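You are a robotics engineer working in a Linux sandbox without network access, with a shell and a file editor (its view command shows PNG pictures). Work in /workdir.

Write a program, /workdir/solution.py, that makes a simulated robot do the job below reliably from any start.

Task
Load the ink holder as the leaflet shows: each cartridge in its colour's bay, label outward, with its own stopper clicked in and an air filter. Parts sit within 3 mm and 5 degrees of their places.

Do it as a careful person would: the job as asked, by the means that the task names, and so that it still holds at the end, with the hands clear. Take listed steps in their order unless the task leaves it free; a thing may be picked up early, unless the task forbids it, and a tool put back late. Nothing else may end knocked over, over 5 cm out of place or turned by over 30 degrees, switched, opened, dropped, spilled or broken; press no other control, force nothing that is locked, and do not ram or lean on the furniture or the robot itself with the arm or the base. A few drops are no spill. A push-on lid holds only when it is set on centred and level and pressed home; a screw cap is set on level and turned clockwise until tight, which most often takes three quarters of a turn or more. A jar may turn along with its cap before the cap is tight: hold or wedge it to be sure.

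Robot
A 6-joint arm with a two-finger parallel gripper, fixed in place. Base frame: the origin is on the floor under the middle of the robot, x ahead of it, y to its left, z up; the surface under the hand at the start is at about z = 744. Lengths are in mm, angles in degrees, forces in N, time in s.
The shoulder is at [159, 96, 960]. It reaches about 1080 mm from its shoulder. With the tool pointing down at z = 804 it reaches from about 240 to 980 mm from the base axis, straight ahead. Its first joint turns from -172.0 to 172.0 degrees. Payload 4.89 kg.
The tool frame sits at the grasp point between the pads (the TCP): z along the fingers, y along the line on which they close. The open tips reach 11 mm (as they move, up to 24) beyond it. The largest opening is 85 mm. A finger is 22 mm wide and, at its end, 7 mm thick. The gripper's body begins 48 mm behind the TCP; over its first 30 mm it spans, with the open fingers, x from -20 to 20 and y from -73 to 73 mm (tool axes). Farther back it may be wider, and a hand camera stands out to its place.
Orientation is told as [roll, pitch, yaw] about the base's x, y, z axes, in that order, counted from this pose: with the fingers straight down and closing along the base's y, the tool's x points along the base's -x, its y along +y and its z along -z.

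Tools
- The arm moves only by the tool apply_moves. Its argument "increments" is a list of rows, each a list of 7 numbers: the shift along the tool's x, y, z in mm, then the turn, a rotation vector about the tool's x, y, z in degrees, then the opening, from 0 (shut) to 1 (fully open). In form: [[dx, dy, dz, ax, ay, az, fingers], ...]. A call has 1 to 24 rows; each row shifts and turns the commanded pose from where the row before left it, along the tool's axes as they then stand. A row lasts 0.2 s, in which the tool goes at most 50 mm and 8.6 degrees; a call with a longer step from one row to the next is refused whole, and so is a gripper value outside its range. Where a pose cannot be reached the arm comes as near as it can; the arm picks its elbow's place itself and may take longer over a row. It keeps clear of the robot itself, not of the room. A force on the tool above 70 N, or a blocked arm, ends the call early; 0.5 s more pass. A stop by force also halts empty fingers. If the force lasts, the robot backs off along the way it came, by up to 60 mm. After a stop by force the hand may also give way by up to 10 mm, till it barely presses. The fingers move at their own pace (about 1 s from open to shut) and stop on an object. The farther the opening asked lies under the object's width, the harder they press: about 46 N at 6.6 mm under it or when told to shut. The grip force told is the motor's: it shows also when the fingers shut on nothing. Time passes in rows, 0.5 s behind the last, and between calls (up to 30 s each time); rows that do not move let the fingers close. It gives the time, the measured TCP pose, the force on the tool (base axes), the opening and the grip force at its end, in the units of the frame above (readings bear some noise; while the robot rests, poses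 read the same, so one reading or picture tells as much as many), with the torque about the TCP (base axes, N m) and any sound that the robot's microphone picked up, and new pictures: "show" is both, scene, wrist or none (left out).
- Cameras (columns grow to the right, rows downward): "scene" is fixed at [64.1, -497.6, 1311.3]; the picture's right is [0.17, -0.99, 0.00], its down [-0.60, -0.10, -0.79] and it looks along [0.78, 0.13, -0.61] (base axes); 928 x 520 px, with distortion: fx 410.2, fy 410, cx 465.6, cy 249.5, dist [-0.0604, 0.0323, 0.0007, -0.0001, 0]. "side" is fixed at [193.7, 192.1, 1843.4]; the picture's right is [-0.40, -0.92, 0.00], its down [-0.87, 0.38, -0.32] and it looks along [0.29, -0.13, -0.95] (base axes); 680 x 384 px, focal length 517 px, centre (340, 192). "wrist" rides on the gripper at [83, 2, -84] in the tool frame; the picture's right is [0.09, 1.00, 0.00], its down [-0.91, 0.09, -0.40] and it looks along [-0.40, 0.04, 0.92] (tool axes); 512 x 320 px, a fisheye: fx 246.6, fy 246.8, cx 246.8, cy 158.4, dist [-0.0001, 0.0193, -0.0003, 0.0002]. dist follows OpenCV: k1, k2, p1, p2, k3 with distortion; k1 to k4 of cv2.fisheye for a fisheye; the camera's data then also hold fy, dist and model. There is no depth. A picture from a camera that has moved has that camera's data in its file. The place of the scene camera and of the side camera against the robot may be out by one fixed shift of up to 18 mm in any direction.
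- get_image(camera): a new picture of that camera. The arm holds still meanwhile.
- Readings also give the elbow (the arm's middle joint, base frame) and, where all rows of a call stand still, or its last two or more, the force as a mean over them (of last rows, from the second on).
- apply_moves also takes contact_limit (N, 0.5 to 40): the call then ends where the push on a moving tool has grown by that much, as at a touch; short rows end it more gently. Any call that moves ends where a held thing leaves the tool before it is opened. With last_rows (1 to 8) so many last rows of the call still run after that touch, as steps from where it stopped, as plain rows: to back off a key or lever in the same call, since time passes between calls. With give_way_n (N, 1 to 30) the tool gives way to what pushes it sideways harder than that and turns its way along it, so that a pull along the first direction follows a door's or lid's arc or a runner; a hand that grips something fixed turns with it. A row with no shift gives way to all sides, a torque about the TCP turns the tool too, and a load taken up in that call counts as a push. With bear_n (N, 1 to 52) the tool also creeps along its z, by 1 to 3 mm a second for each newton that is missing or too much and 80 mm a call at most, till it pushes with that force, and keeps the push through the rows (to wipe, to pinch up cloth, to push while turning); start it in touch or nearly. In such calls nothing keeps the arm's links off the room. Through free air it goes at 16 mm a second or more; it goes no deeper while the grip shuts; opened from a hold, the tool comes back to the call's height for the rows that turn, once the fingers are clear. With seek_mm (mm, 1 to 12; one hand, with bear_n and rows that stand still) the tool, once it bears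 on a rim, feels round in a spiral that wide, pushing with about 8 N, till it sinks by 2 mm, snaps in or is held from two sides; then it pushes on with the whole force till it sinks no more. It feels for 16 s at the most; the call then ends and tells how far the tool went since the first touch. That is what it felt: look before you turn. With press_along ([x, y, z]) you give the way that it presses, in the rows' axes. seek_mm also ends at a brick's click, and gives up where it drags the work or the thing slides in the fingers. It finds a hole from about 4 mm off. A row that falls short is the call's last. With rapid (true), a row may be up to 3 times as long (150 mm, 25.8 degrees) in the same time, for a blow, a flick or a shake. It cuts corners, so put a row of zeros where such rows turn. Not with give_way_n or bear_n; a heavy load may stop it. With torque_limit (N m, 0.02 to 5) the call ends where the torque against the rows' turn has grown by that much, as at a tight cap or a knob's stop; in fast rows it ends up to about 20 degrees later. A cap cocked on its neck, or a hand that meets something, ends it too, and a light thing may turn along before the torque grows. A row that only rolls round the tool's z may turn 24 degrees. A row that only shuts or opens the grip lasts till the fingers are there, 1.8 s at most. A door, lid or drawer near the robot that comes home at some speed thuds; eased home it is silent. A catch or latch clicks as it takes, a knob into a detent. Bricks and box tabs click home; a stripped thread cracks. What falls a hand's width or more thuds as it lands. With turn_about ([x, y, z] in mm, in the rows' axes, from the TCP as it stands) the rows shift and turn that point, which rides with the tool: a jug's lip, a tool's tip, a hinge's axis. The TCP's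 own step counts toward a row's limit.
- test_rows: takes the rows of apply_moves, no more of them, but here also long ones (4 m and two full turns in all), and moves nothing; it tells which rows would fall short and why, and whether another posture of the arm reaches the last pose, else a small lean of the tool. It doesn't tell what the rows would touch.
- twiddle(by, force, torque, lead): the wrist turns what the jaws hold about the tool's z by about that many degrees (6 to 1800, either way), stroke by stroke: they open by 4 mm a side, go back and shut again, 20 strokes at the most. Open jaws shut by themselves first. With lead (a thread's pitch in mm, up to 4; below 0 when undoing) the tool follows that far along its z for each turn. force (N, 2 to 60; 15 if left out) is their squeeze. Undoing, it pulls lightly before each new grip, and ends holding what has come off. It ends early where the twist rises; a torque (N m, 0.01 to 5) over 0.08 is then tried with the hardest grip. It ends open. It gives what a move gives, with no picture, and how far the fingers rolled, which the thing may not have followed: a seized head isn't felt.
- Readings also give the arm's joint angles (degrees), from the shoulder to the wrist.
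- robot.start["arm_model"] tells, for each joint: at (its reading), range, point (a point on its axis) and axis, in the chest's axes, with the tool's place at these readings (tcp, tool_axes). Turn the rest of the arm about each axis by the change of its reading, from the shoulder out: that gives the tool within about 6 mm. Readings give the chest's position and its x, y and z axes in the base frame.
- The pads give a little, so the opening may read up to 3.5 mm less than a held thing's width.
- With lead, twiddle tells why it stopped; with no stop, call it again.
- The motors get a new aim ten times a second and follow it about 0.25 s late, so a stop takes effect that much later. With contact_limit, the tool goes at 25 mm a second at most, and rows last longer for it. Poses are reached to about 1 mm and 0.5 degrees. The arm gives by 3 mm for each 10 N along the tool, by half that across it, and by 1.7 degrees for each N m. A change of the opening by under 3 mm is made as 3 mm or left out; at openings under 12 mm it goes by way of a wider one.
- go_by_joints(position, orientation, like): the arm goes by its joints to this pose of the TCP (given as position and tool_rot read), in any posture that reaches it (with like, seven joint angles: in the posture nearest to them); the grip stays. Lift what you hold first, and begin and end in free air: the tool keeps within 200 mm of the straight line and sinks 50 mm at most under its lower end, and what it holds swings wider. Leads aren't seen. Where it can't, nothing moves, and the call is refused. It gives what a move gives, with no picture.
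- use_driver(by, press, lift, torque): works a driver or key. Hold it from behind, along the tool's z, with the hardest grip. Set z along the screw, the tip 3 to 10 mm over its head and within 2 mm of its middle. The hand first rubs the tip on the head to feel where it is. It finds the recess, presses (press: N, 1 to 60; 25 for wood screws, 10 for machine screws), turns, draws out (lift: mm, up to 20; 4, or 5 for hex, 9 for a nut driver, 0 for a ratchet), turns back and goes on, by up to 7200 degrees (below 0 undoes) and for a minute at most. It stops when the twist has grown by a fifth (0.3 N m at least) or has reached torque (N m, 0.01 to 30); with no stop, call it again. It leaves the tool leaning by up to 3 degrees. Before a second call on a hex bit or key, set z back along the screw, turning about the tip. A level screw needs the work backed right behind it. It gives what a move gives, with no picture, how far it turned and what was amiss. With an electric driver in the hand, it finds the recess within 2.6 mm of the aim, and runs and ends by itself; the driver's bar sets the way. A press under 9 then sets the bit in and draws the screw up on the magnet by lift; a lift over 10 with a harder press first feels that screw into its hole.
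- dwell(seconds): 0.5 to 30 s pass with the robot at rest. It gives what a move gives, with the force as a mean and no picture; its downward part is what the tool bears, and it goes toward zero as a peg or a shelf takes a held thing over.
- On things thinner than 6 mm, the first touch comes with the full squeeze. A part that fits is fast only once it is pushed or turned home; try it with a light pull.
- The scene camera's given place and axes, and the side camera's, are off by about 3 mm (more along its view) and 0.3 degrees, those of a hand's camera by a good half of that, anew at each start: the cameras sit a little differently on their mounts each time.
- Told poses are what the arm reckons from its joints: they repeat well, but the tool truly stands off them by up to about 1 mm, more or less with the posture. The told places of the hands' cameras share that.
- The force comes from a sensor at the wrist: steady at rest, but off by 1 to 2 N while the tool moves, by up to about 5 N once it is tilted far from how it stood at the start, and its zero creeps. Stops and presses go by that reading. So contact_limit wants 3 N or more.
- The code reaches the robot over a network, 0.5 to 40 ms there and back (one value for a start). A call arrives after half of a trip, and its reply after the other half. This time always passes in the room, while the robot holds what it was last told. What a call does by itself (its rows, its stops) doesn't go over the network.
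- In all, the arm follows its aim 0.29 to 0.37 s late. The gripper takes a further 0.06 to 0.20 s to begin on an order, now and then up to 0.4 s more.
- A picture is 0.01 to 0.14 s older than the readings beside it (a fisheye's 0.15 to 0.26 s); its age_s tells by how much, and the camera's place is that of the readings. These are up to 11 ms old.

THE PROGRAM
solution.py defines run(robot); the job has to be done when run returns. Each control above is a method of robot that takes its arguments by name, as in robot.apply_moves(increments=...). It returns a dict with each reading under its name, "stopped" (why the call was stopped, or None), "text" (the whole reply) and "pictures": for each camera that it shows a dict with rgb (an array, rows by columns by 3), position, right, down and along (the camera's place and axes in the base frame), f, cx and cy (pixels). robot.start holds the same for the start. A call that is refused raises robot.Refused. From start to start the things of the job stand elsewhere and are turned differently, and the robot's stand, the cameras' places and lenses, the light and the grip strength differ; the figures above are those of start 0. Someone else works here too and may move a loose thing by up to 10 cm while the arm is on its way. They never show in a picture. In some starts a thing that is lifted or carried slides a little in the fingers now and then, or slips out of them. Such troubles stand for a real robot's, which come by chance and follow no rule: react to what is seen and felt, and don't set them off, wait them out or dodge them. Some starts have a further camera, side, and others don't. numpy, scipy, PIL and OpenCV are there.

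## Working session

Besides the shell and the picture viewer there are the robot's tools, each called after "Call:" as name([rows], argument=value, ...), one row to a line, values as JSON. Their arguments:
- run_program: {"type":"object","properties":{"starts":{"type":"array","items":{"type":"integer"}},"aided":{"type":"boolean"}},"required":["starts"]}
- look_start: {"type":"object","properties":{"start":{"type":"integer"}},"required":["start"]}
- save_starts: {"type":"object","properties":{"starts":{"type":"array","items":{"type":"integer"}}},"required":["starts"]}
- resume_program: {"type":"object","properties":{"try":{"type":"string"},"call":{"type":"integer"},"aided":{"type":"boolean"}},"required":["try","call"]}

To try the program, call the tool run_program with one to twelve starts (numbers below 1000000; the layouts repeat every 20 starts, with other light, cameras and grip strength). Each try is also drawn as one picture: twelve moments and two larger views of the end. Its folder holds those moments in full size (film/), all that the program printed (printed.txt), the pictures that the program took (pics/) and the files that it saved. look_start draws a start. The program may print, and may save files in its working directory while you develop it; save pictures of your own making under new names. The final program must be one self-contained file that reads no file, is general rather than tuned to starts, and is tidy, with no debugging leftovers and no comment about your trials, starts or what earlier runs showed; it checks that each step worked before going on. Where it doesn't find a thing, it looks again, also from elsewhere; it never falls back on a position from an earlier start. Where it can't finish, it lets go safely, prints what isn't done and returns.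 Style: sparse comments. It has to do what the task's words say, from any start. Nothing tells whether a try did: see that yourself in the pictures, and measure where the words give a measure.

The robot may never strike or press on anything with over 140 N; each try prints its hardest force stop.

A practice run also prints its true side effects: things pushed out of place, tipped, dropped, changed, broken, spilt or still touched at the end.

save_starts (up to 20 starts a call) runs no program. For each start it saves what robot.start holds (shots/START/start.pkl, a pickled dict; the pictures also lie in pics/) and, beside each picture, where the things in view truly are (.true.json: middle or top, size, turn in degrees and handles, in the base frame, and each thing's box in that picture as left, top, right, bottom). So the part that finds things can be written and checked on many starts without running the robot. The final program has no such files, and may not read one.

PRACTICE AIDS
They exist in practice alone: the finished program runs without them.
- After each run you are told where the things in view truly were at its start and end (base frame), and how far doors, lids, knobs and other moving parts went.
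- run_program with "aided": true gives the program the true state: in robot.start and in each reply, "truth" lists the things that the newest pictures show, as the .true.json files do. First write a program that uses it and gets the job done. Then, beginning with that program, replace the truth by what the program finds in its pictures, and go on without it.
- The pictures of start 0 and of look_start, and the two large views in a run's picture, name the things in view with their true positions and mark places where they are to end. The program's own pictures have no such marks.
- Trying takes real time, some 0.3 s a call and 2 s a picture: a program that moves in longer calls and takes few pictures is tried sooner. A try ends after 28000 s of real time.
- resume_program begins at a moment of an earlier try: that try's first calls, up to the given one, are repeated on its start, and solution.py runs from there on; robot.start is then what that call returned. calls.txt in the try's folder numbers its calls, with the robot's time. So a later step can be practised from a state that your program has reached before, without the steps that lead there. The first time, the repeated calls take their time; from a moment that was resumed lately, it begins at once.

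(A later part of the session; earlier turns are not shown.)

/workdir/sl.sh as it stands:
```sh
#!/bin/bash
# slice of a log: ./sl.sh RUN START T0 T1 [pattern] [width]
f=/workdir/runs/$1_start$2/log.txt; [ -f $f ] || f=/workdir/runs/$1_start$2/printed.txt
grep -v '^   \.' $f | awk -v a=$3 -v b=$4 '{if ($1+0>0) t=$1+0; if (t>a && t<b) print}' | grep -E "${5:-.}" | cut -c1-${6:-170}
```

```bash
cd /workdir && ./sl.sh 030 411 0 3600 'stopper magenta|met |Setback' 220
```

```text
 157 inspect True stopper magenta [160.5 -81.4   6. ] tilt 180 head 0 [-5. 11. -6.]
 171 met 3.61 [152.4 -81.4  30.6] (array([  0.1, -20. ,   0. ]), -0.12971150111936597) [-0.6 -0.4  1. ] stopped in row 6: the force on the tool changed by as much as was asked; the commanded pose now lies on the row's li
 171 Setback: the fingers met something.
 362 met 4.24 [ 67.1 -96.9  28.1] (array([-0.1,  0. ,  0. ]), -0.0473442035270715) [-0.9  0.3  0.7] stopped in row 5: the force on the tool changed by as much as was asked; the commanded pose now lies on the row's line, 
 362 Setback: the fingers met something.
 373 Setback: there is no room to grip a stopper.
1863 inspect True stopper magenta [160.6 -81.8   7.4] tilt 180 head 0 [-5.  9. -6.]
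1882 met 7.55 [150.9 -92.   33.6] (array([ 28.5, -28.3,   0. ]), 45.15265579647293) [-1.7  0.1  1.8] stopped in row 4: the force on the tool changed by as much as was asked; the commanded pose now lies on the row's line,
1882 Setback: the fingers met something.
1897 inspect True stopper magenta [160.7 -81.4   7.9] tilt 180 head 0 [-5.  9. -6.]
1919 met 6.87 [147.6 -91.1  33.9] (array([ 16.6, -21.3,   0. ]), 37.424679579260605) [-1.2  0.6  1.7] stopped in row 4: the force on the tool changed by as much as was asked; the commanded pose now lies on the row's line
1919 Setback: the fingers met something.
1934 inspect True stopper magenta [160.6 -81.6   7.4] tilt 180 head 0 [-5.  9. -6.]
1957 met 7.35 [149.  -93.5  33.4] (array([ 28.2, -28.2,   0. ]), -134.94734420352705) [-0.9 -0.6  1.4] stopped in row 4: the force on the tool changed by as much as was asked; the commanded pose now lies on the row's lin
1957 Setback: the fingers met something.
2183 inspect True stopper magenta [160.5 -81.7   8. ] tilt 180 head 0 [-5.  9. -6.]
2202 met 7.55 [150.9 -91.6  33.6] (array([ 28.3, -28.4,   0. ]), 45.01615990656208) [-1.4 -0.2  2.1] stopped in row 4: the force on the tool changed by as much as was asked; the commanded pose now lies on the row's line,
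2202 Setback: the fingers met something.
2324 inspect True stopper magenta [160.7 -81.6   7.5] tilt 180 head 0 [-5.  9. -6.]
2348 met 7.65 [148.9 -92.8  33.7] (array([ 28.3, -28.4,   0. ]), -134.59332824499822) [-0.9 -0.   2.1] stopped in row 4: the force on the tool changed by as much as was asked; the commanded pose now lies on the row's lin
2348 Setback: the fingers met something.
2368 inspect True stopper magenta [160.6 -81.6   7.5] tilt 180 head 0 [-5.  9. -6.]
2386 met 7.65 [150.5 -92.2  33.7] (array([ 28.2, -28.6,   0. ]), 44.87946612546006) [-1.3 -0.2  2.4] stopped in row 4: the force on the tool changed by as much as was asked; the commanded pose now lies on the row's line,
2386 Setback: the fingers met something.
2403 inspect True stopper magenta [160.5 -81.6   7.9] tilt 180 head 0 [-5.  9. -6.]
2427 met 7.55 [149.4 -92.6  33.6] (array([ 28.2, -28.2,   0. ]), -134.94734420352705) [-2.1 -0.2  2. ] stopped in row 4: the force on the tool changed by as much as was asked; the commanded pose now lies on the row's lin
2427 Setback: the fingers met something.
2447 inspect True stopper magenta [160.6 -81.7   7.2] tilt 180 head 0 [-5.  9. -6.]
2466 met 7.85 [150.1 -92.4  33.9] (array([ 28.1, -28.2,   0. ]), 44.95265579647294) [-1.5 -0.1  1.4] stopped in row 4: the force on the tool changed by as much as was asked; the commanded pose now lies on the row's line,
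2466 Setback: the fingers met something.
2588 inspect True stopper magenta [160.4 -81.6   6. ] tilt 180 head 0 [-5.  9. -5.]
2612 met 6.47 [146.8 -91.8  33.5] (array([ 16.3, -21.6,   0. ]), 37.40463999871219) [-1.3 -0.1  1.6] stopped in row 4: the force on the tool changed by as much as was asked; the commanded pose now lies on the row's line,
2612 Setback: the fingers met something.
2627 inspect True stopper magenta [160.5 -81.5   7.9] tilt 180 head 0 [-5.  9. -5.]
2650 met 7.55 [149.1 -92.7  33.6] (array([ 28.4, -28.5,   0. ]), -134.75712883072896) [-1.2  0.2  1.3] stopped in row 3: the force on the tool changed by as much as was asked; the commanded pose now lies on the row's lin
2650 Setback: the fingers met something.
2670 inspect True stopper magenta [160.4 -81.8   6. ] tilt 180 head 0 [-5.  9. -5.]
2696 met 6.67 [147.1 -92.2  33.7] (array([ 16.3, -21.5,   0. ]), 37.78063201368528) [-1.1 -0.2  1.2] stopped in row 4: the force on the tool changed by as much as was asked; the commanded pose now lies on the row's line,
2696 Setback: the fingers met something.
2711 inspect True stopper magenta [160.5 -81.4   7.6] tilt 180 head 0 [-5.  9. -6.]
2730 met 7.55 [150.5 -91.5  33.6] (array([ 28.6, -28.3,   0. ]), 45.02584546748581) [-2.2 -0.4  1.4] stopped in row 4: the force on the tool changed by as much as was asked; the commanded pose now lies on the row's line,
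2730 Setback: the fingers met something.
2852 inspect True stopper magenta [160.6 -81.8   6. ] tilt 180 head 0 [-5.  9. -6.]
2876 met 6.97 [146.7 -92.6  34. ] (array([ 16.4, -21.3,   0. ]), 37.65265579647293) [-1.8  0.1  1.6] stopped in row 4: the force on the tool changed by as much as was asked; the commanded pose now lies on the row's line,
2876 Setback: the fingers met something.
2890 inspect True stopper magenta [160.5 -81.7   7.8] tilt 180 head 0 [-5.  9. -5.]
2914 met 7.85 [149.1 -92.9  33.9] (array([ 28.3, -28.3,   0. ]), -134.94734420352705) [-2.3 -0.5  1.9] stopped in row 4: the force on the tool changed by as much as was asked; the commanded pose now lies on the row's lin
2914 Setback: the fingers met something.
2934 inspect True stopper magenta [160.4 -81.6   7.8] tilt 180 head 0 [-5.  9. -5.]
2953 met 7.45 [150.7 -91.5  33.5] (array([ 28.6, -28.4,   0. ]), 45.02604343689659) [-1.6  0.   1.7] stopped in row 4: the force on the tool changed by as much as was asked; the commanded pose now lies on the row's line,
2953 Setback: the fingers met something.
2968 inspect True stopper magenta [160.4 -81.5   8. ] tilt 180 head 0 [-5.  9. -6.]
2993 met 7.75 [149.8 -92.7  33.8] (array([ 28.2, -28.3,   0. ]), -134.98364243927978) [-1.5 -0.5  1.6] stopped in row 4: the force on the tool changed by as much as was asked; the commanded pose now lies on the row's lin
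2993 Setback: the fingers met something.
3119 inspect True stopper magenta [160.5 -81.4   7.9] tilt 180 head 0 [-5. 10. -5.]
3138 met 7.35 [150.2 -91.5  33.4] (array([ 28.3, -28.3,   0. ]), 45.34346450977855) [-2.9  1.   2.4] stopped in row 4: the force on the tool changed by as much as was asked; the commanded pose now lies on the row's line,
3138 Setback: the fingers met something.
3154 inspect True stopper magenta [160.5 -81.7   7.3] tilt 180 head 0 [-5. 10. -6.]
3179 met 7.45 [149.  -93.4  33.5] (array([ 28.2, -28.1,   0. ]), -134.84734420352706) [-1.6 -0.3  1.7] stopped in row 4: the force on the tool changed by as much as was asked; the commanded pose now lies on the row's lin
3179 Setback: the fingers met something.
3199 inspect True stopper magenta [160.5 -81.7   7.3] tilt 180 head 0 [-5.  9. -6.]
3219 met 7.75 [150.6 -91.8  33.8] (array([ 28.5, -28.1,   0. ]), 45.12544990744892) [-1.6 -0.3  1.9] stopped in row 4: the force on the tool changed by as much as was asked; the commanded pose now lies on the row's line,
3219 Setback: the fingers met something.
3234 inspect True stopper magenta [160.4 -81.9   7.3] tilt 180 head 0 [-5.  9. -5.]
3260 met 7.45 [149.  -93.3  33.5] (array([ 28.3, -28.4,   0. ]), -135.04734420352708) [-2.1 -0.5  2. ] stopped in row 4: the force on the tool changed by as much as was asked; the commanded pose now lies on the row's lin
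3260 Setback: the fingers met something.
3387 inspect True stopper magenta [160.4 -81.8   7.2] tilt 180 head 0 [-5.  9. -5.]
3407 met 7.65 [150.6 -92.5  33.7] (array([ 28.1, -28.3,   0. ]), 45.30746237344828) [-1.6 -0.1  1.9] stopped in row 4: the force on the tool changed by as much as was asked; the commanded pose now lies on the row's line,
3407 Setback: the fingers met something.
3422 inspect True stopper magenta [160.5 -81.6   7.5] tilt 180 head 0 [-5.  9. -6.]
3447 met 7.45 [149.1 -92.9  33.5] (array([ 28.5, -28.2,   0. ]), -134.97435237552276) [-1.7  0.3  1.5] stopped in row 4: the force on the tool changed by as much as was asked; the commanded pose now lies on the row's lin
3447 Setback: the fingers met something.
3468 inspect True stopper magenta [160.4 -81.7   7. ] tilt 180 head 0 [-5.  9. -5.]
3494 met 6.97 [147.1 -92.3  34. ] (array([ 16.5, -21.3,   0. ]), 37.57657140110357) [-0.8 -0.5  1.4] stopped in row 4: the force on the tool changed by as much as was asked; the commanded pose now lies on the row's line,
3494 Setback: the fingers met something.
3510 inspect True stopper magenta [160.5 -81.5   7.5] tilt 180 head 0 [-5.  9. -6.]
3530 met 7.55 [150.1 -91.8  33.6] (array([ 28.2, -28.4,   0. ]), 45.07986168549694) [-1.9 -0.2  1.9] stopped in row 4: the force on the tool changed by as much as was asked; the commanded pose now lies on the row's line,
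3530 Setback: the fingers met something.
```

```bash
cd /workdir && wc -l src/*.py && cat src/j_hand.py
```

```text
   170 src/a_geom.py
   185 src/b_arm.py
    61 src/c_edges.py
    66 src/d_holder.py
   148 src/e_cartridge.py
   185 src/f_small.py
   214 src/g_room.py
    76 src/g_tumbled.py
   274 src/h_plan.py
   194 src/j_hand.py
   218 src/k_eyes.py
   209 src/m_job.py
    38 src/w_dbg.py
    23 src/x_chaos.py
    28 src/x_close.py
    39 src/x_collect.py
    67 src/x_exp.py
    34 src/x_reach.py
    18 src/x_run.py
  2247 total


class Hand:
    """Travels, grips, feels and presses."""

    def __init__(self, arm, room):
        self.arm, self.room = arm, room
        self.held = self.grasp = None
        self.losses = []

    def check(self, moved):
        reason = self.arm.reply["stopped"]
        if self.held and (self.arm.width if moved else self.arm.jaws(0)) < 2.5:
            self.held = None
            self.losses.append(self.arm.tool)
            raise Setback("it slipped out of the fingers")
        if not moved:
            raise Setback(f"the arm {reason}")

    def go_over(self, target):
        arm = self.arm
        body = self.room.hand(round(arm.width))
        if self.held:
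            body = np.r_[body, self.grasp.in_hand(self.held.points)]
        route = self.room.route(arm.aim, target, body, self.room.boxes(), low=bool(self.held))
        way, step = (route, 22 if self.held.kind == "cartridge" else 12) if self.held else (route[::2], 48)
        self.check(arm.move(route[0], *way, route[-1], step=step))

    def look_from(self, tool):
        self.set_jaws(FULL_OPENING)
        self.go_over(tool)
        if length(self.arm.aim.p - tool.p) > 3:
            self.check(self.arm.move(tool, step=25))
        return self.arm.look()

    def set_jaws(self, opening):
        """Rises till the empty fingers can move freely, and sets them."""
        arm = self.arm
        if opening != arm.asked:
            swept = np.concatenate([self.room.hand(round(width)) for width in np.linspace(arm.width, opening, 3)])
            clear = self.room.route(arm.aim, arm.aim, swept, self.room.boxes(), low=False)[0]
            if clear.p[2] > arm.aim.p[2] + 3:
                arm.move(clear)
            arm.jaws(opening)

    def lower(self, target, gently=8.0, limit=4.0):
        """Goes down to the target or to the first touch, the last stretch slowly. Gives the height left."""
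        arm, near = self.arm, target.shifted(gently * UP)
        if arm.aim.p[2] < near.p[2] + 2 or arm.move(near, step=4.5, contact_limit=limit + 1):
            arm.move(target, step=1.5, contact_limit=limit)
        self.check(True)
        return arm.tool.p[2] - target.p[2]

    def close(self):
        """Shuts the fingers in steps, so that they cannot wedge a thing hard against another. Gives their width."""
        arm, opening = self.arm, self.arm.asked
        while arm.asked > 0:
            arm.jaws(0 if arm.width > arm.asked + 3 or arm.asked < 14 else arm.asked - 10)
            if length(arm.force) > 30:
                arm.jaws(opening)
                raise Setback("the fingers jammed")
        return arm.width

    def drag(self, tool, way):
        arm = self.arm
        self.set_jaws(0)
        self.go_over(tool)
        left = self.lower(tool.shifted(-5 * UP), 12)
        if 1 < left < 12:
            arm.move(arm.aim.shifted(way), step=4, bear_n=5, press_along=arm.downward())
        log('drag', way, 'left %.1f' % left, arm.tool.p - tool.p, arm.force) #DBG
        arm.move(arm.aim.shifted(30 * UP), step=10)

    def take(self, thing, grasp):
        arm, closing = self.arm, grasp.tool.R[:, 1]
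        before = grasp.tool.shifted(25 * unit(UP - closing * closing[2]))
        self.set_jaws(grasp.opening)
        self.go_over(before)
        if abs(closing[2]) > 0.05:
            self.lower(before, 0)
        beyond = 2.5 * (grasp.overhang(thing, grasp.tool.R) < 0.5)
        left = self.lower(grasp.tool.shifted(-beyond * UP), 0 if thing.kind == "cartridge" else 10) - beyond
        if left > 3.5:
            log('met', left, arm.tool.p, swing_and_yaw(arm.tool.R), arm.force, arm.reply['stopped']) #DBG
            tips = arm.tool(self.room.hand(grasp.opening))[:, 2].min()
            thing.sill = tips + 1 if tips < 6 else thing.sill
            raise Setback("the fingers met something")
        in_hand = arm.tool.shifted(-UP * (left if beyond and left < 1.2 else 0)).inverse() @ thing.pose
        width = self.close()
        log('take', thing.kind, thing.colour, 'sq', grasp.square, 'lean', round(grasp.lean_for()), 'hold %.1f' % grasp.hold, grasp.in_hand.p, '->', in_hand.p, 'left %.1f' % left, 'open', grasp.opening, 'w', width, arm.reply['grip_force']) #DBG
        if width < 2.5 or (grasp.square and not -2.0 < width - grasp.width < 1.5):
            arm.jaws(grasp.opening)
            raise Setback("the fingers did not close on it as planned")
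        grasp.in_hand = Pose(in_hand.p * [1, 0, 1] + grasp.in_hand.p * [0, 1, 0], grasp.in_hand.R)
        self.held, self.grasp = thing, grasp
        self.room.things.remove(thing)

    def let_go(self, gap):
        thing, self.held = self.held, None
        thing.pose = self.arm.tool @ self.grasp.in_hand
        self.room.things.append(thing)
        self.arm.jaws(self.arm.width + gap)
        self.arm.move(self.arm.aim.shifted(30 * UP), step=10)

    def put_down(self, tool):
        self.go_over(tool)
        self.lower(tool.shifted(-0.5 * UP))
        log('put down', tool.p, 'left %.1f' % (self.arm.tool.p[2] - tool.p[2]), self.arm.width) #DBG
        thing = self.held
        self.let_go(12)
        thing.pose = thing.pose.shifted(-UP * thing.pose(thing.points)[:, 2].min())

    def put_down_here(self):
        try:
            self.arm.move(self.arm.aim.at_height(tip_reach(self.arm.width)), step=3, contact_limit=4)
        finally:
            self.let_go(8)

    def feel_in(self, bottom, depth):
        """Lowers the held thing into an opening of this depth, feeling round for it if it lands on the rim."""
        arm = self.arm
        for reach in (3, 6, None):
            left = self.lower(Pose([*arm.aim.p[:2], bottom.p[2] + max(0, depth - 6)], bottom.R), 10) + max(0, depth - 6)
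            log('  feel', reach, 'left %.1f of %.1f' % (left, depth), arm.tool.p - bottom.p, arm.force, arm.width) #DBG
            if left < depth - 2.5:
                return
            if reach:
                arm.send([arm.aim] * 2, bear_n=8, seek_mm=reach, press_along=arm.downward())
                log('  seek', arm.tool.p - bottom.p, arm.force) #DBG
        raise Setback("it did not find the opening")

    def push(self, force, farthest, until=lambda: False):
        """Presses down step by step. False if nothing resists with that force within so many millimetres."""
        arm, start, felt = self.arm, self.arm.tool.p[2], 0.0
        for _ in range(25):
            if until() or felt > force - 2:
                return True
            if start - arm.tool.p[2] > farthest:
                break
            arm.move(arm.aim.shifted(-np.clip(0.3 * (force - felt), 1, 6) * UP), step=2)
            felt = arm.rest()[2]
            log('   push %.1f' % (start - arm.tool.p[2]), arm.force, arm.heard, level=2) #DBG
        return until()

    def roomiest(self, tools, opening):
        boxes = [box for box in self.room.boxes() if box.top > 60]
        return max(tools, key=lambda tool: clearance(tool(self.room.hand(opening)), boxes, 60))

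    def fish(self, y):
        """Grips a stray part in a bay by feel. False if the bay is empty."""
        arm = self.arm
        middle = [BAY_X, y, BAY_FLOOR + tip_reach(20) + 1.5]
        floor = self.roomiest([Pose(middle, tool_axes(yaw)) for yaw in (90, -90)], 27)
        for stroke in range(10):
            self.set_jaws(20)
            self.go_over(floor)
            left = self.lower(floor.shifted(24 * UP), 10) + 24
            if not arm.reply["stopped"]:
                arm.jaws(27)
                floor = floor.shifted([np.sign(arm.force[0]) * 0.6 * (abs(arm.force[0]) > 2.5), 0, 0])
                left = self.lower(floor, 30)
            if left > 3:
                arm.move(arm.aim.shifted(-2 * UP))
                arm.rest()
                pressed = arm.moment[1]
                arm.move(arm.aim.shifted(3.5 * UP))
                arm.rest()
                end = 1 if pressed < arm.moment[1] else -1
                log('  fish moments', pressed * 1000, arm.moment[1] * 1000) #DBG
            self.close()
            log('fish left %.1f' % left, arm.force, arm.width) #DBG
            arm.move(floor.shifted(38 * UP), step=8)
            if arm.width > 2.5 or (left <= 3 and not arm.reply["stopped"]):
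                return arm.width > 2.5
            if left > 3:
                self.rake(y, end, (0, 18)[stroke % 2])
        raise Setback("a stray part does not come out of its bay")

    def rake(self, y, end, slant):
        """Straddles the wall at one end of a bay and draws the inner finger towards the bay's middle."""
        arm, opening = self.arm, 50 - 8 * end
        corner = np.array([BAY_X + end * (BAY[0] / 2 - 0.7), y, BAY_FLOOR + 2 + 7 * np.sin(np.radians(slant))])
        turns = [turn("y", -end * slant) @ tool_axes(yaw) for yaw in (90, -90)]
        tools = [Pose(corner - R @ [0, -end * np.sign(R[0, 1]) * opening / 2, tip_reach(opening)], R) for R in turns]
        floor = self.roomiest(tools, opening)
        self.set_jaws(opening)
        self.go_over(floor.shifted([-3 * end, 0, 0]))
        if self.lower(floor.shifted([-3 * end, 0, 26]), 0) < 2:
            arm.move(floor.shifted(26 * UP))
            left = self.lower(floor, 30)
            arm.move(arm.aim.shifted(-1.5 * (left > 2) * UP))
            arm.move(arm.aim.shifted([-9 * end, 0, 0]), step=1.5, contact_limit=15)
            log('  rake', end, slant, 'left %.1f' % left, arm.tool.p - floor.p, arm.force) #DBG
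        arm.move(arm.aim.at_height(floor.p[2] + 45), step=8)
```

```bash
cd /workdir && cat src/h_plan.py src/g_room.py
```

```text
@functools.lru_cache(maxsize=None)
def solid(kind):
    """Corners (low, high) of boxes round a kind of thing, and points on its surface."""
    if kind == "cartridge":
        block = -CARTRIDGE / [2, 2, 1], CARTRIDGE * [0.5, 0.5, 0]
        return [block], Box(*block).surface(7)
    pieces = SHAPES[kind].pieces
    blocks = [([-radius, -radius, start], [radius, radius, end]) for (start, radius), *_, (end, _) in pieces]
    rings = np.concatenate([np.linspace(a, b, 4) for piece in pieces for a, b in zip(piece, piece[1:])])
    return blocks, np.concatenate([circle(z * UP, radius, 24)[:, 0] for z, radius in rings])


class Thing:
    """A cartridge, stopper or filter; its z axis points up once it is in its place."""

    def __init__(self, kind, pose, tone=None):
        self.kind, self.pose, self.tone = kind, pose, tone
        self.colour, self.done, self.tries = None, False, 0
        self.sill = 0.0  # The height of what the fingertips have met beside it, such as ink tubes.

    @property
    def points(self):
        return solid(self.kind)[1]

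    @property
    def tilt(self):
        return angle_between(self.pose.R[:, 2], UP)

    @property
    def middle(self):
        return self.pose(self.points.mean(0)) if self.kind == "cartridge" else self.pose.p

    def sits_at(self, place):
        turned = abs(heading(self.pose.R[:, 0])) if self.kind == "cartridge" else 0
        return length(self.pose.p - place) < 2.5 and max(self.tilt, turned) < 4

    def boxes(self):
        return [Box(low, high, self.pose) for low, high in solid(self.kind)[0]]


def along_axis(middle, axis):
    return Pose(middle, turn("yz", [angle_between(axis, UP), heading(axis)]))


class Grasp:
    """The pads closed on a point of a thing, which lies across and deep on them by so much."""

    def __init__(self, thing, R, point, across, deep, square):
        self.square = square
        on_pads = (thing.pose(thing.points) - point) @ R + [across, 0, -deep]
        inset = np.minimum(11 - abs(on_pads[:, 0]), -on_pads[:, 2])
        y = on_pads[inset > min(-1.5, inset.max() - 0.1), 1]
        self.width = round(2 * np.ptp(y)) / 2
        self.tool = Pose(point - R @ [across, -(y.min() + y.max()) / 2, tip_reach(self.width) - deep], R)
        self.in_hand = self.tool.inverse() @ thing.pose
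        self.opening = None
        self.meets_knuckles = np.any((abs(on_pads[:, 0]) < 23) & (on_pads[:, 2] < -49))
        if thing.kind == "cartridge":
            self.hold = 4 - 0.01 * self.width - 0.03 * abs(deep - 30)
        elif square:
            line = self.in_hand(np.outer(np.linspace(-1, 1, 7) * SHAPES[thing.kind].half, UP))
            self.hold = np.clip(np.minimum(11 - abs(line[:, 0]), tip_reach(self.width) - line[:, 2]), 0, 4.5).mean()
        else:
            self.hold = min(4, *(inset[abs(on_pads[:, 1] - side) < 0.7].max() for side in (y.min(), y.max())))

    def lean_for(self, tilt=0.0):
        """The lean of the hand at which the thing's axis has this tilt."""
        x, _, z = self.in_hand.R[:, 2]
        return wrap(180 - heading([z, -x]) + tilt)

    def overhang(self, thing, R):
        """How far the thing hangs below the fingers when the tool has these axes."""
        corners = lattice([-11, 11], [0], [tip_reach(self.width)])
        return (corners @ R[2]).min() - (self.in_hand(thing.points) @ R[2]).min()

    def tool_for(self, origin, R):
        return Pose(origin - R @ self.in_hand.p, R)


def deepest(point, R, across, floor):
    """How deep a point may lie on the pads before their corners meet the floor."""
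    return (point[2] - floor - 0.2 - across * R[2, 0] - 11 * abs(R[2, 0])) / -R[2, 2]


def square_grasps(thing, floor):
    """Grasps that close square to the thing's axis, so that its pose in the hand is known."""
    axis, upright = thing.pose.R[:, 2], abs(thing.pose.R[2, 2]) > 0.97
    if thing.kind == "cartridge":
        closings = [way for way in thing.pose.R.T[:2] if abs(way[2]) < 0.72]
        upper_end = 0 if axis[2] > 0 else CARTRIDGE[2]
        points = thing.pose(np.outer([upper_end] if upright else [20, 35, 50, 70], -UP))
        leans, places = np.arange(-45, 46, 15), lattice([0], [30, 18] if upright else [10, 0])
    elif upright:
        closings, points = circle(0, 1, 24)[:12, 0], [thing.pose.p]
        leans, places = np.arange(-40, 41, 20), lattice([-6, -3, 0, 3, 6], [2, 3.7])
    else:
        closings, points = [unit(np.cross(axis, UP))], [thing.pose.p]
        leans = [0, *np.outer([1, -1], [6, 12, 18, 21, 25, 30, 36, 42, 48, 55]).ravel()]
        places = lattice(np.arange(-6, 7), [1, 2.5, 4, 8])
    for way, sign, lean in itertools.product(closings, (1, -1), leans):
        down = unit(way * way[2] - UP)
        R = np.stack([np.cross(sign * way, down), sign * way, down], 1) @ turn("y", -lean)
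        for point in points:
            for across, deep in {(across, min(deep, deepest(point, R, across, floor))) for across, deep in places}:
                grasp = Grasp(thing, R, point, across, deep, True)
                if not grasp.meets_knuckles:
                    yield grasp


def rough_grasps(thing, floor):
    """Grasps from any side, good enough to fetch a small part out of a tight place."""
    points = thing.pose(thing.points)
    middle = (points.min(0) + points.max(0)) / 2
    for yaw, lean in lattice(np.arange(-180, 180, 7.5), [0, 9, 18, 27, 36]):
        R = tool_axes(yaw, lean)
        for across in (-7.5, -6, -4.5, -3, 0, 3, 4.5, 6, 7.5):
            for deep in (deepest(middle, R, across, floor), middle[2] - points[:, 2].max() + 6):
                yield Grasp(thing, R, middle, across, deep, False)


class Planner:
    """Chooses grasps, and the poses at which a held thing goes into its place or onto the bench."""

    def __init__(self, room):
        self.room, self.failed = room, []

    def best(self, thing, rated, usable):
        """The grasp that is best by its rating and the room it has, among the usable ones."""
        boxes, chosen, record, reached = self.room.boxes(thing), None, -np.inf, {}
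        for rating, grasp in best_first(rated):
            if rating + 1.8 <= record + 0.05:
                break
            key = grasp.tool.R.tobytes()
            if key not in reached:
                reached[key] = self.room.reaches(grasp.tool, boxes)
            rating -= 0.8 * sum(grasp.tool.is_near(tool, 8, 10) for tool in self.failed)
            options = []
            for gap in (4, 8, 14) if reached[key] else ():
                spare = self.spare(grasp, gap, boxes)
                if spare < 0.7:
                    break
                options.append((rating + 0.1 * min(gap, 10) + 0.2 * spare, grasp.width + gap))
            if options and max(options)[0] > record and usable(grasp):
                chosen, (record, grasp.opening) = grasp, max(options)
        return chosen

    def spare(self, grasp, gap, boxes):
        """The room round the hand with its fingers opened by a gap; its bulky parts are given more."""
        hand = grasp.tool(self.room.hand(min(grasp.width + gap, FULL_OPENING)))
        bulky = length(hand - grasp.tool.p) > 50
        spare = clearance(hand[~bulky], boxes, 4) if hand[:, 2].min() > -1 else 0
        return spare if spare <= 0 else min(spare, clearance(hand[bulky], boxes, 8) - 4, hand[bulky, 2].min() - 4)

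    @staticmethod
    def rating(grasp):
        swing, yaw = swing_and_yaw(grasp.tool.R)
        return grasp.hold - (length(swing) / 55) ** 2 - 0.002 * abs(yaw) - 0.02 * abs(grasp.in_hand.p[0])

    def floor(self, thing):
        underside = max(thing.pose(thing.points)[:, 2].min(), 0)
        return max(min(floor_under(thing.middle, self.room.boxes(thing)), underside + 1), thing.sill)

    def grasp_to_insert(self, thing, goal):
        rated = []
        for grasp in square_grasps(thing, self.floor(thing)):
            lean = grasp.lean_for()
            entry = grasp.overhang(thing, tool_axes(0, lean))
            if thing.kind == "cartridge":
                if thing.tilt < 0.1 and abs(lean) < 20:
                    rated.append((self.rating(grasp), grasp))
            elif abs(lean) < 73 and entry > 0.55 * SHAPES[thing.kind].stem and grasp.hold > 2:
                fully = min(entry / SHAPES[thing.kind].stem, 1.05)
                rated.append((self.rating(grasp) + 2 * fully + (fully > 1.04 and grasp.hold > 2.5), grasp))
        return self.best(thing, rated, lambda grasp: self.insertion(thing, grasp, goal))

    def grasp_to_shift(self, thing):
        rated, floor = [], self.floor(thing)
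        for grasp in square_grasps(thing, floor):
            rests = self.rests(thing, grasp) if grasp.hold > 1.2 else []
            rated += [(self.rating(grasp) - cost, grasp) for cost, _ in rests[:1]]

        def usable(grasp):
            return self.setting(thing, grasp)
        chosen = self.best(thing, rated, usable)
        if chosen or thing.kind == "cartridge":
            return chosen
        askew = [(abs(grasp.in_hand.R[1, 2]), grasp) for grasp in rough_grasps(thing, floor) if grasp.hold > 0.7]
        rated = [(self.rating(grasp) - 4 * sine * np.sqrt(abs(1 - sine ** 2)), grasp) for sine, grasp in askew]
        return self.best(thing, rated, usable)

    def insertion(self, thing, grasp, goal):
        """The tool's pose with the thing in its place, or None if the hand has no room there."""
        lean, boxes = grasp.lean_for(), self.room.boxes(thing)
        if thing.kind == "cartridge":
            yaws = [-heading(tool_axes(0, lean) @ grasp.in_hand.R[:, 0])]
        else:
            yaws = np.array([0, -35, 35, -20, 20, -50, 50, -90, 90, -135, 135, 180]) + 180 * (lean < -30)
        for yaw in yaws:
            tool = grasp.tool_for(goal, tool_axes(yaw, lean))
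            hand = tool(self.room.hand(grasp.width + 6))
            fingers = hand[length(hand - tool.p) < 50]
            lift = UP * max(0, SEATED_Z + 2.5 - fingers[:, 2].min()) * (thing.kind != "cartridge")
            if clearance(hand + lift, boxes) > (0.3 if thing.kind == "cartridge" else 2) and all(
                    self.room.reaches(Pose(tool.p + lift, turn("z", spare) @ tool.R), boxes) for spare in (-4, 4)):
                return tool
        return None

    @staticmethod
    def rests(thing, grasp):
        """Leans of the hand at which the thing can be let go on the bench, each with a cost, the best first."""
        if not grasp.square:
            return [(0, heading([-grasp.tool.R[2, 2], -grasp.tool.R[2, 0]]))]
        tilts = {"cartridge": {0: 0, 90: 3},
                 "stopper": {90: 0, 105: 0.3, 118: 0.8},
                 "filter": {90: 0, 75: 0.3, 100: 0.5}}
        options = []
        for (tilt, cost), sign in itertools.product([*tilts[thing.kind].items(), (thing.tilt, 6)], (1, -1)):
            lean = grasp.lean_for(sign * tilt)
            drop = max(0, 1 - grasp.overhang(thing, tool_axes(0, lean))) if abs(lean) < 56 else np.inf
            if drop < 4:
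                options.append((cost + 0.3 * drop + (lean / 55) ** 2, lean))
        return sorted(options)

    def free_spots(self, thing):
        spots = lattice([-145, -110], np.arange(-350, 401, 25), [10])
        room = np.min([box.distance(spots) - 0.3 * min(box.top, 100) for box in self.room.boxes(thing)], 0)
        worth = np.minimum(room, 55) - 0.06 * length(spots - thing.middle) - 15 * (spots[:, 0] > -120)
        return spots[np.argsort(-worth)[:10]]

    def setting(self, thing, grasp):
        """The tool's pose with the thing set down on a free spot, so that it cannot roll off the bench's front."""
        boxes = self.room.boxes(thing)
        for _, lean in self.rests(thing, grasp)[:2]:
            axes = tool_axes(0, lean) @ grasp.in_hand.R
            standing = abs(axes[2, 2]) > 0.9
            ahead = axes[:, 0] if standing else -axes[:, 2]
            bearings = [0, 25, -25, 50, -50, 90, -90]
            if thing.kind == "cartridge":
                bearings = [0, 180, 90, -90] if standing else [90, -90, 45, -45, 0, 135, -135]
            for bearing, spot in itertools.product(bearings, self.free_spots(thing)):
                R = tool_axes(bearing - heading(ahead), lean)
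                points = grasp.in_hand(thing.points) @ R.T
                height = max(0, 1 - grasp.overhang(thing, R)) - points[:, 2].min()
                tool = Pose(spot - points.mean(0), R).at_height(height)
                hand = tool(self.room.hand(grasp.width + 12))
                clear = hand[:, 2].min() > 0.5 and clearance(np.r_[hand, points + tool.p], boxes) > 6
                laid = Thing(thing.kind, tool @ grasp.in_hand)
                if clear and self.room.reaches(tool, boxes) and (standing or self.can_raise(laid, boxes)):
                    return tool
        return None

    def can_raise(self, thing, boxes):
        """Whether a lying thing can be gripped in a way that stands it up."""
        if thing.kind != "cartridge":
            return self.room.reaches(Pose(thing.pose.p + 15 * UP, tool_axes(heading(-thing.pose.R[:, 2]), 25)), boxes)
        grasps = (grasp for grasp in square_grasps(thing, 0) if abs(grasp.lean_for()) < 56)
        return any(self.spare(grasp, 14, boxes) > 3 and self.room.reaches(grasp.tool, boxes) for grasp in grasps)

    def dragging(self, thing):
        """The shut hand's pose on top of a thing, and the way along which it draws the thing clear."""
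        boxes, points = self.room.boxes(thing), thing.pose(thing.points)
        walls = [box for box in boxes if box.top > points[:, 2].min() + 6]
        top = np.r_[thing.middle[:2], floor_under(thing.middle + 100 * UP, thing.boxes())]
        ways = [way for way in circle(0, 60, 16)[:, 0] if (points + way)[:, 0].min() > BENCH[0][0] + 30]
        ways.sort(key=lambda way: -sum(clearance(points + way * share, walls, 80) / share for share in (0.3, 1)))
        for way, (lean, yaw) in itertools.product(ways[:3], lattice([0, 15, 30], np.arange(0, 360, 30))):
            R = tool_axes(yaw, lean)
            tool = Pose(top - R @ [11 * np.sign(lean), 0, tip_reach(0)], R)
            if all(clearance(pose(self.room.hand(0)), boxes) > 4 and self.room.reaches(pose, boxes)
                   for pose in (tool, tool.shifted(way / 2), tool.shifted(way))):
                return tool, way
        raise Setback(f"there is no room to grip a {thing.kind}")


def spot_outline(views, edges, z, low, high, yaws, boxes=()):
    """The place, with its middle between two corners, where a level outline best meets the pictures' edges."""
    size = int(length(edges[:, 0]).max() / 2) + 2
    xs, ys = (np.arange(low[k] - 2 * size, high[k] + 2 * size, 2.0) for k in (0, 1))
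    layers, known = [], []
    for view in views:
        image, shown = plan_view(view, tones(view.rgb), Pose(z * UP), xs, ys)
        layers.append(np.minimum(length(np.concatenate(np.gradient(image, axis=(0, 1)), -1)), 0.06))
        known.append(shown & overlooked(view, xs, ys, z, boxes))
    strength = np.float32(consensus(layers, known, 0.4))
    matches = []
    for yaw in yaws:
        pattern = np.zeros((2 * size + 1,) * 2, np.float32)
        i, j = (np.round(edges[:, 0] @ turn("z", yaw).T / 2).astype(int) + size).T[:2]
        pattern[i, j] = 1
        pattern = cv2.GaussianBlur(pattern, (0, 0), 1) - cv2.GaussianBlur(pattern, (0, 0), 4) / 2
        score = cv2.matchTemplate(strength, pattern, cv2.TM_CCORR)
        i, j = np.unravel_index(score.argmax(), score.shape)
        matches.append((score[i, j], Pose([xs[i + size], ys[j + size], z], turn("z", yaw))))
    return max(matches, key=first)[1]


BOARD = np.array([194.0, 144.0, 21.5])
WALL_Y = 590.0


class Box:
    def __init__(self, low, high, frame=Pose()):
        self.frame = frame @ Pose(np.add(low, high) / 2)
        self.half = np.abs(np.subtract(high, low)) / 2
        self.top = self.frame.p[2] + np.abs(self.frame.R[2]) @ self.half

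    def distance(self, points):
        beyond = np.abs(self.frame.local(points)) - self.half
        return length(np.maximum(beyond, 0)) + np.minimum(beyond.max(-1), 0)

    def entry(self, starts, ends):
        """The share of each line that lies before the box; 1 where it misses."""
        start = self.frame.local(starts)
        way = self.frame.local(ends) - start + 1e-9
        middle, half = -start / way, self.half / np.abs(way)
        enters, leaves = np.maximum((middle - half).max(-1), 0), np.minimum((middle + half).min(-1), 1)
        return np.where(enters < leaves, enters, 1.0)

    def surface(self, spacing):
        points = lattice(*(np.linspace(-h, h, int(2 * h / spacing) + 2) for h in self.half))
        return self.frame(points[np.any(np.abs(points) > self.half - 1e-6, 1)])


def fixtures():
    """The holder, the printer that it is piped to and the wall at the bench's end."""
    x, y, z = HOLDER / [2, 2, 1]
    sides = np.r_[y, (BAY_Y[:, None] + [BAY[1] / 2, -BAY[1] / 2]).ravel(), -y].reshape(-1, 2)
    return [Box([-x, a, 0], [x, b, z]) for a, b in sides] + [
        Box([-x, -y, 0], [BAY_X - BAY[0] / 2, y, z]), Box([BAY_X + BAY[0] / 2, -y, 0], [x, y, z]),
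        Box([-x, -y, 0], [x, y, BAY_FLOOR]), Box([-7, -y - 24, 0], [19, y + 24, 5]),
        Box([194, -425, 0], [450, -45, 147]), Box([180, -352, 0], [194, -119, 30]),
        Box([-900, WALL_Y - 10, 0], [900, 900, 900])]


def find_furnishings(views):
    """Boxes round the wooden board and the leaning leaflet."""
    edges = outline(rectangle([0, 0, 0], BOARD), 4)
    board = spot_outline(views, edges, BOARD[2], (-150, -450), (120, -180), np.arange(-90, 90, 2))
    near = sorted(views, key=lambda view: length(view.pose.p - board.p))[:5]
    board, share = fit_edges(near, board, edges, 0, (4, 2, 2), LEVEL)
    foot = outline([[0, -200, 0], [0, 200, 0]], 4, closed=False)
    leaflet = spot_outline(views, foot, 4, (100, 120), (300, 350), np.arange(-25, 25))
    log('board', board.p, heading(board.R[:, 0]), share, 'leaflet', leaflet.p) #DBG
    found = [Box([0, -220, 0], [20, 220, 310], leaflet @ Pose(R=turn("y", 22)))]
    if share > 0.4:
        found.append(Box(-BOARD / [2, 2, 1], BOARD * [0.5, 0.5, 0], board))
    return found


def hand_points(opening, camera):
    parts = [Box(low, high).surface(4 if k % 6 < 2 else 10) for k, (low, high) in enumerate(finger_boxes(opening))]
    parts += [Box(low, high).surface(14) for low, high in (
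        ([-20, -45, -100], [20, 45, -48]), ([-36, -36, -290], [36, 36, -90]),
        ([-55, -20, -118], [-32, 20, -78]), (camera + [-22, -20, -35], camera + [28, 20, 8]))]
    return np.concatenate(parts)


def clearance(points, boxes, enough=15.0):
    middle = points.mean(0)
    radius = length(points - middle).max()
    return min([box.distance(points).min() for box in boxes if box.distance(middle) < radius + enough] + [enough])


def floor_under(points, boxes):
    return points[..., 2] * (1 - np.min([box.entry(points, points * [1, 1, 0]) for box in boxes], 0))


class Room:
    """Knows what stands where, and finds poses and ways for the arm that keep clear of it."""
    XS, YS = np.arange(-600, 500, 5.0), np.arange(-900, 900, 5.0)
    BALL = unit([v for v in lattice(*[[-1, 0, 1]] * 3) if v.any()])

    def __init__(self, arm):
        self.arm, self.fixed, self.things = arm, fixtures(), []

    def boxes(self, without=None):
        return self.fixed + [box for thing in self.things if thing is not without for box in thing.boxes()]

    @functools.lru_cache(maxsize=None)
    def hand(self, opening):
        return hand_points(opening, self.arm.mount.p)

    def links(self, tool):
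        """Points round the wrist and the forearm's end, or None where the arm cannot take the pose."""
        joints = self.arm.kinematics.solve(tool)
        if joints is None:
            return None
        _, _, elbow, forearm, wrist, _ = self.arm.kinematics.forward(joints)[1]
        middles = np.array([0.3 * elbow + 0.7 * forearm, forearm, wrist, tool([0, 0, -242])])
        return (middles[:, None] + 60 * self.BALL).reshape(-1, 3)

    def reaches(self, tool, boxes):
        """Whether the arm can take this pose and rise from it."""
        if any(tool.is_near(pose.at_height(tool.p[2]), 12, 8) for pose in self.arm.unreached):
            return False
        links = self.links(tool)
        return (links is not None and links[:, 2].min() > 30 and clearance(links, boxes) > 5
                and self.arm.kinematics.solve(tool.at_height(max(tool.p[2] + 30, 130))) is not None)

    def within_reach(self, tool):
        inward = unit((self.arm.kinematics.points[0] - tool.p) * [1, 1, 0])
        nearer = (tool.shifted(by * inward) for by in range(0, 400, 10))
        return next((pose for pose in nearer if self.arm.kinematics.solve(pose) is not None), None)

    def ceiling(self, boxes):
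        """For each place, the height from which on it is safe to pass."""
        heights = np.full((len(self.XS), len(self.YS)), 32.0)
        for box in (box for box in boxes if box.top < 500):
            reach = np.abs(box.frame.R) @ box.half
            i, j = (np.flatnonzero(abs(axis - box.frame.p[k]) <= reach[k]) for k, axis in enumerate((self.XS, self.YS)))
            tops = floor_under(lattice(self.XS[i], self.YS[j], [500]), [box]).reshape(len(i), len(j))
            heights[np.ix_(i, j)] = np.maximum(heights[np.ix_(i, j)], tops)
        return np.where(self.YS < WALL_Y - 5, ndimage.maximum_filter(heights, 7) + 12, 500)

    def shortfall(self, points, ceiling):
        i, j = (np.clip((points[..., k] - axis[0]) / 5 + 0.5, 0, len(axis) - 1).astype(int)
                for k, axis in enumerate((self.XS, self.YS)))
        return (ceiling[i, j] - points[..., 2]).max(-1)

    def ways(self, start, end, body, ceiling, low):
        """Lists of poses that keep a body of tool points over the ceiling, each with a cost; the straight one first."""
        turns = np.array([pose.R for pose in [start, *self.arm.between(start, end, 15, by_joints=True)]])
        bodies = body[np.unique(np.round(body / [8, 8, 2]), axis=0, return_index=True)[1]] @ turns.swapaxes(1, 2)
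        detours = np.r_[np.zeros((1, 2)), circle(0, 90, 8)[:, 0, :2]]
        for out, back in itertools.product(detours, detours):
            corners = np.array([start.p[:2], start.p[:2] + out, end.p[:2] + back, end.p[:2]])
            run = np.r_[0, np.cumsum(length(np.diff(corners, axis=0)) + 1e-6)]
            shares = np.linspace(0, 1, max(len(turns), int(run[-1] / 15) + 2))
            places = np.stack([*(np.interp(shares * run[-1], run, column) for column in corners.T), 0 * shares], 1)
            stage = np.round(shares * (len(turns) - 1)).astype(int)
            lowest = 0 if low else np.interp(shares, [0, 1], [start.p[2], end.p[2]])
            places[:, 2] = heights = np.maximum(self.shortfall(bodies[stage] + places[:, None], ceiling), lowest)
            cost = heights.max() + run[-1] * (0.15 + 0.01 * low * (heights.mean() - heights.min()))
            yield cost, [Pose(*pose) for pose in zip(places, turns[stage])]

    def hoisted(self, poses):
        """The poses, each raised till the arm can take it, or None where that does not help."""
        raised = []
        for pose in poses:
            higher = (pose.at_height(z) for z in np.arange(pose.p[2], min(pose.p[2] + 200, 450), 12))
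            raised.append(next((one for one in higher if self.arm.kinematics.solve(one) is not None), None))
            if raised[-1] is None:
                return None
        return raised

    def route(self, start, end, body, boxes, low):
        """Poses that take a body of tool points from over the start to over the end, if need be round tall things."""
        ceiling = self.ceiling(boxes)
        poses = None if low else self.hoisted(next(self.ways(start, end, body, ceiling, low))[1])
        if poses is None:
            ways = [way for _, way in sorted(self.ways(start, end, body, ceiling, low), key=first)]
            poses = next(filter(None, map(self.hoisted, ways)), ways[0])
            if poses is ways[0]: log('NO WAY', start.p, end.p) #DBG
        heights = np.array([pose.p[2] for pose in poses])
        for k, pose in enumerate(poses):
            links = self.links(pose) if pose.R[2, 2] > -0.9 else None
            heights[k] += 0 if links is None else np.clip(self.shortfall(links, ceiling), 0, 150)
        heights[0], heights[-1] = max(heights[0], start.p[2]), max(heights[-1], end.p[2])
        apart = np.abs(np.arange(len(poses))[:, None] - np.arange(len(poses)))
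        heights = (heights - 18 * np.maximum(apart - 1, 0)).max(1)
        return [pose.at_height(z) for pose, z in zip(poses, heights)]

    def vantage(self, place, without, earlier):
        """A pose from which the camera sees a place from near by, and otherwise than in the earlier views."""
        near = [box for box in self.boxes(without) if box.distance(place) < 150]
        ring = np.array([point for point in circle(place, 8, 8)[:, 0] if clearance(point[None], near) > 0] + [place])
        options = []
        for side, slant, farther in lattice(np.arange(-150, 181, 30), [30, 18, 6], [0, 40, 90, 150]):
            way = turn("yz", [-slant, side]) @ UP
            eye = place + way * (165 + farther)
            alike = sum(max(0, 42 - angle_between(way, view.pose.p - place)) ** 2 / 8 for view in earlier)
            options.append((farther - slant + 0.1 * abs(side) + alike + 300 * hidden(eye, ring, near).mean(), eye))
        return self.viewpoint(place, [eye for _, eye in sorted(options, key=first)])

    def viewpoint(self, place, eyes):
        """A pose with the camera turned to a place, at the first of these points where the hand has room."""
        boxes = self.boxes()
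        for eye, (yaw, lean) in itertools.product(eyes, lattice([0, 45, -45, 90, -90, 135, -135], [0, -20, 20])):
            R = tool_axes(yaw, lean)
            tool = Pose(eye - R @ self.arm.mount.p, R)
            x, y, _ = unit((tool @ self.arm.mount).local(place))
            if abs(x) < 0.52 and -0.33 < y < 0.08:
                hand = tool(self.hand(FULL_OPENING))
                if hand[:, 2].min() > 44 and clearance(hand, boxes) > 12 and self.reaches(tool, boxes):
                    return tool
        return None
```

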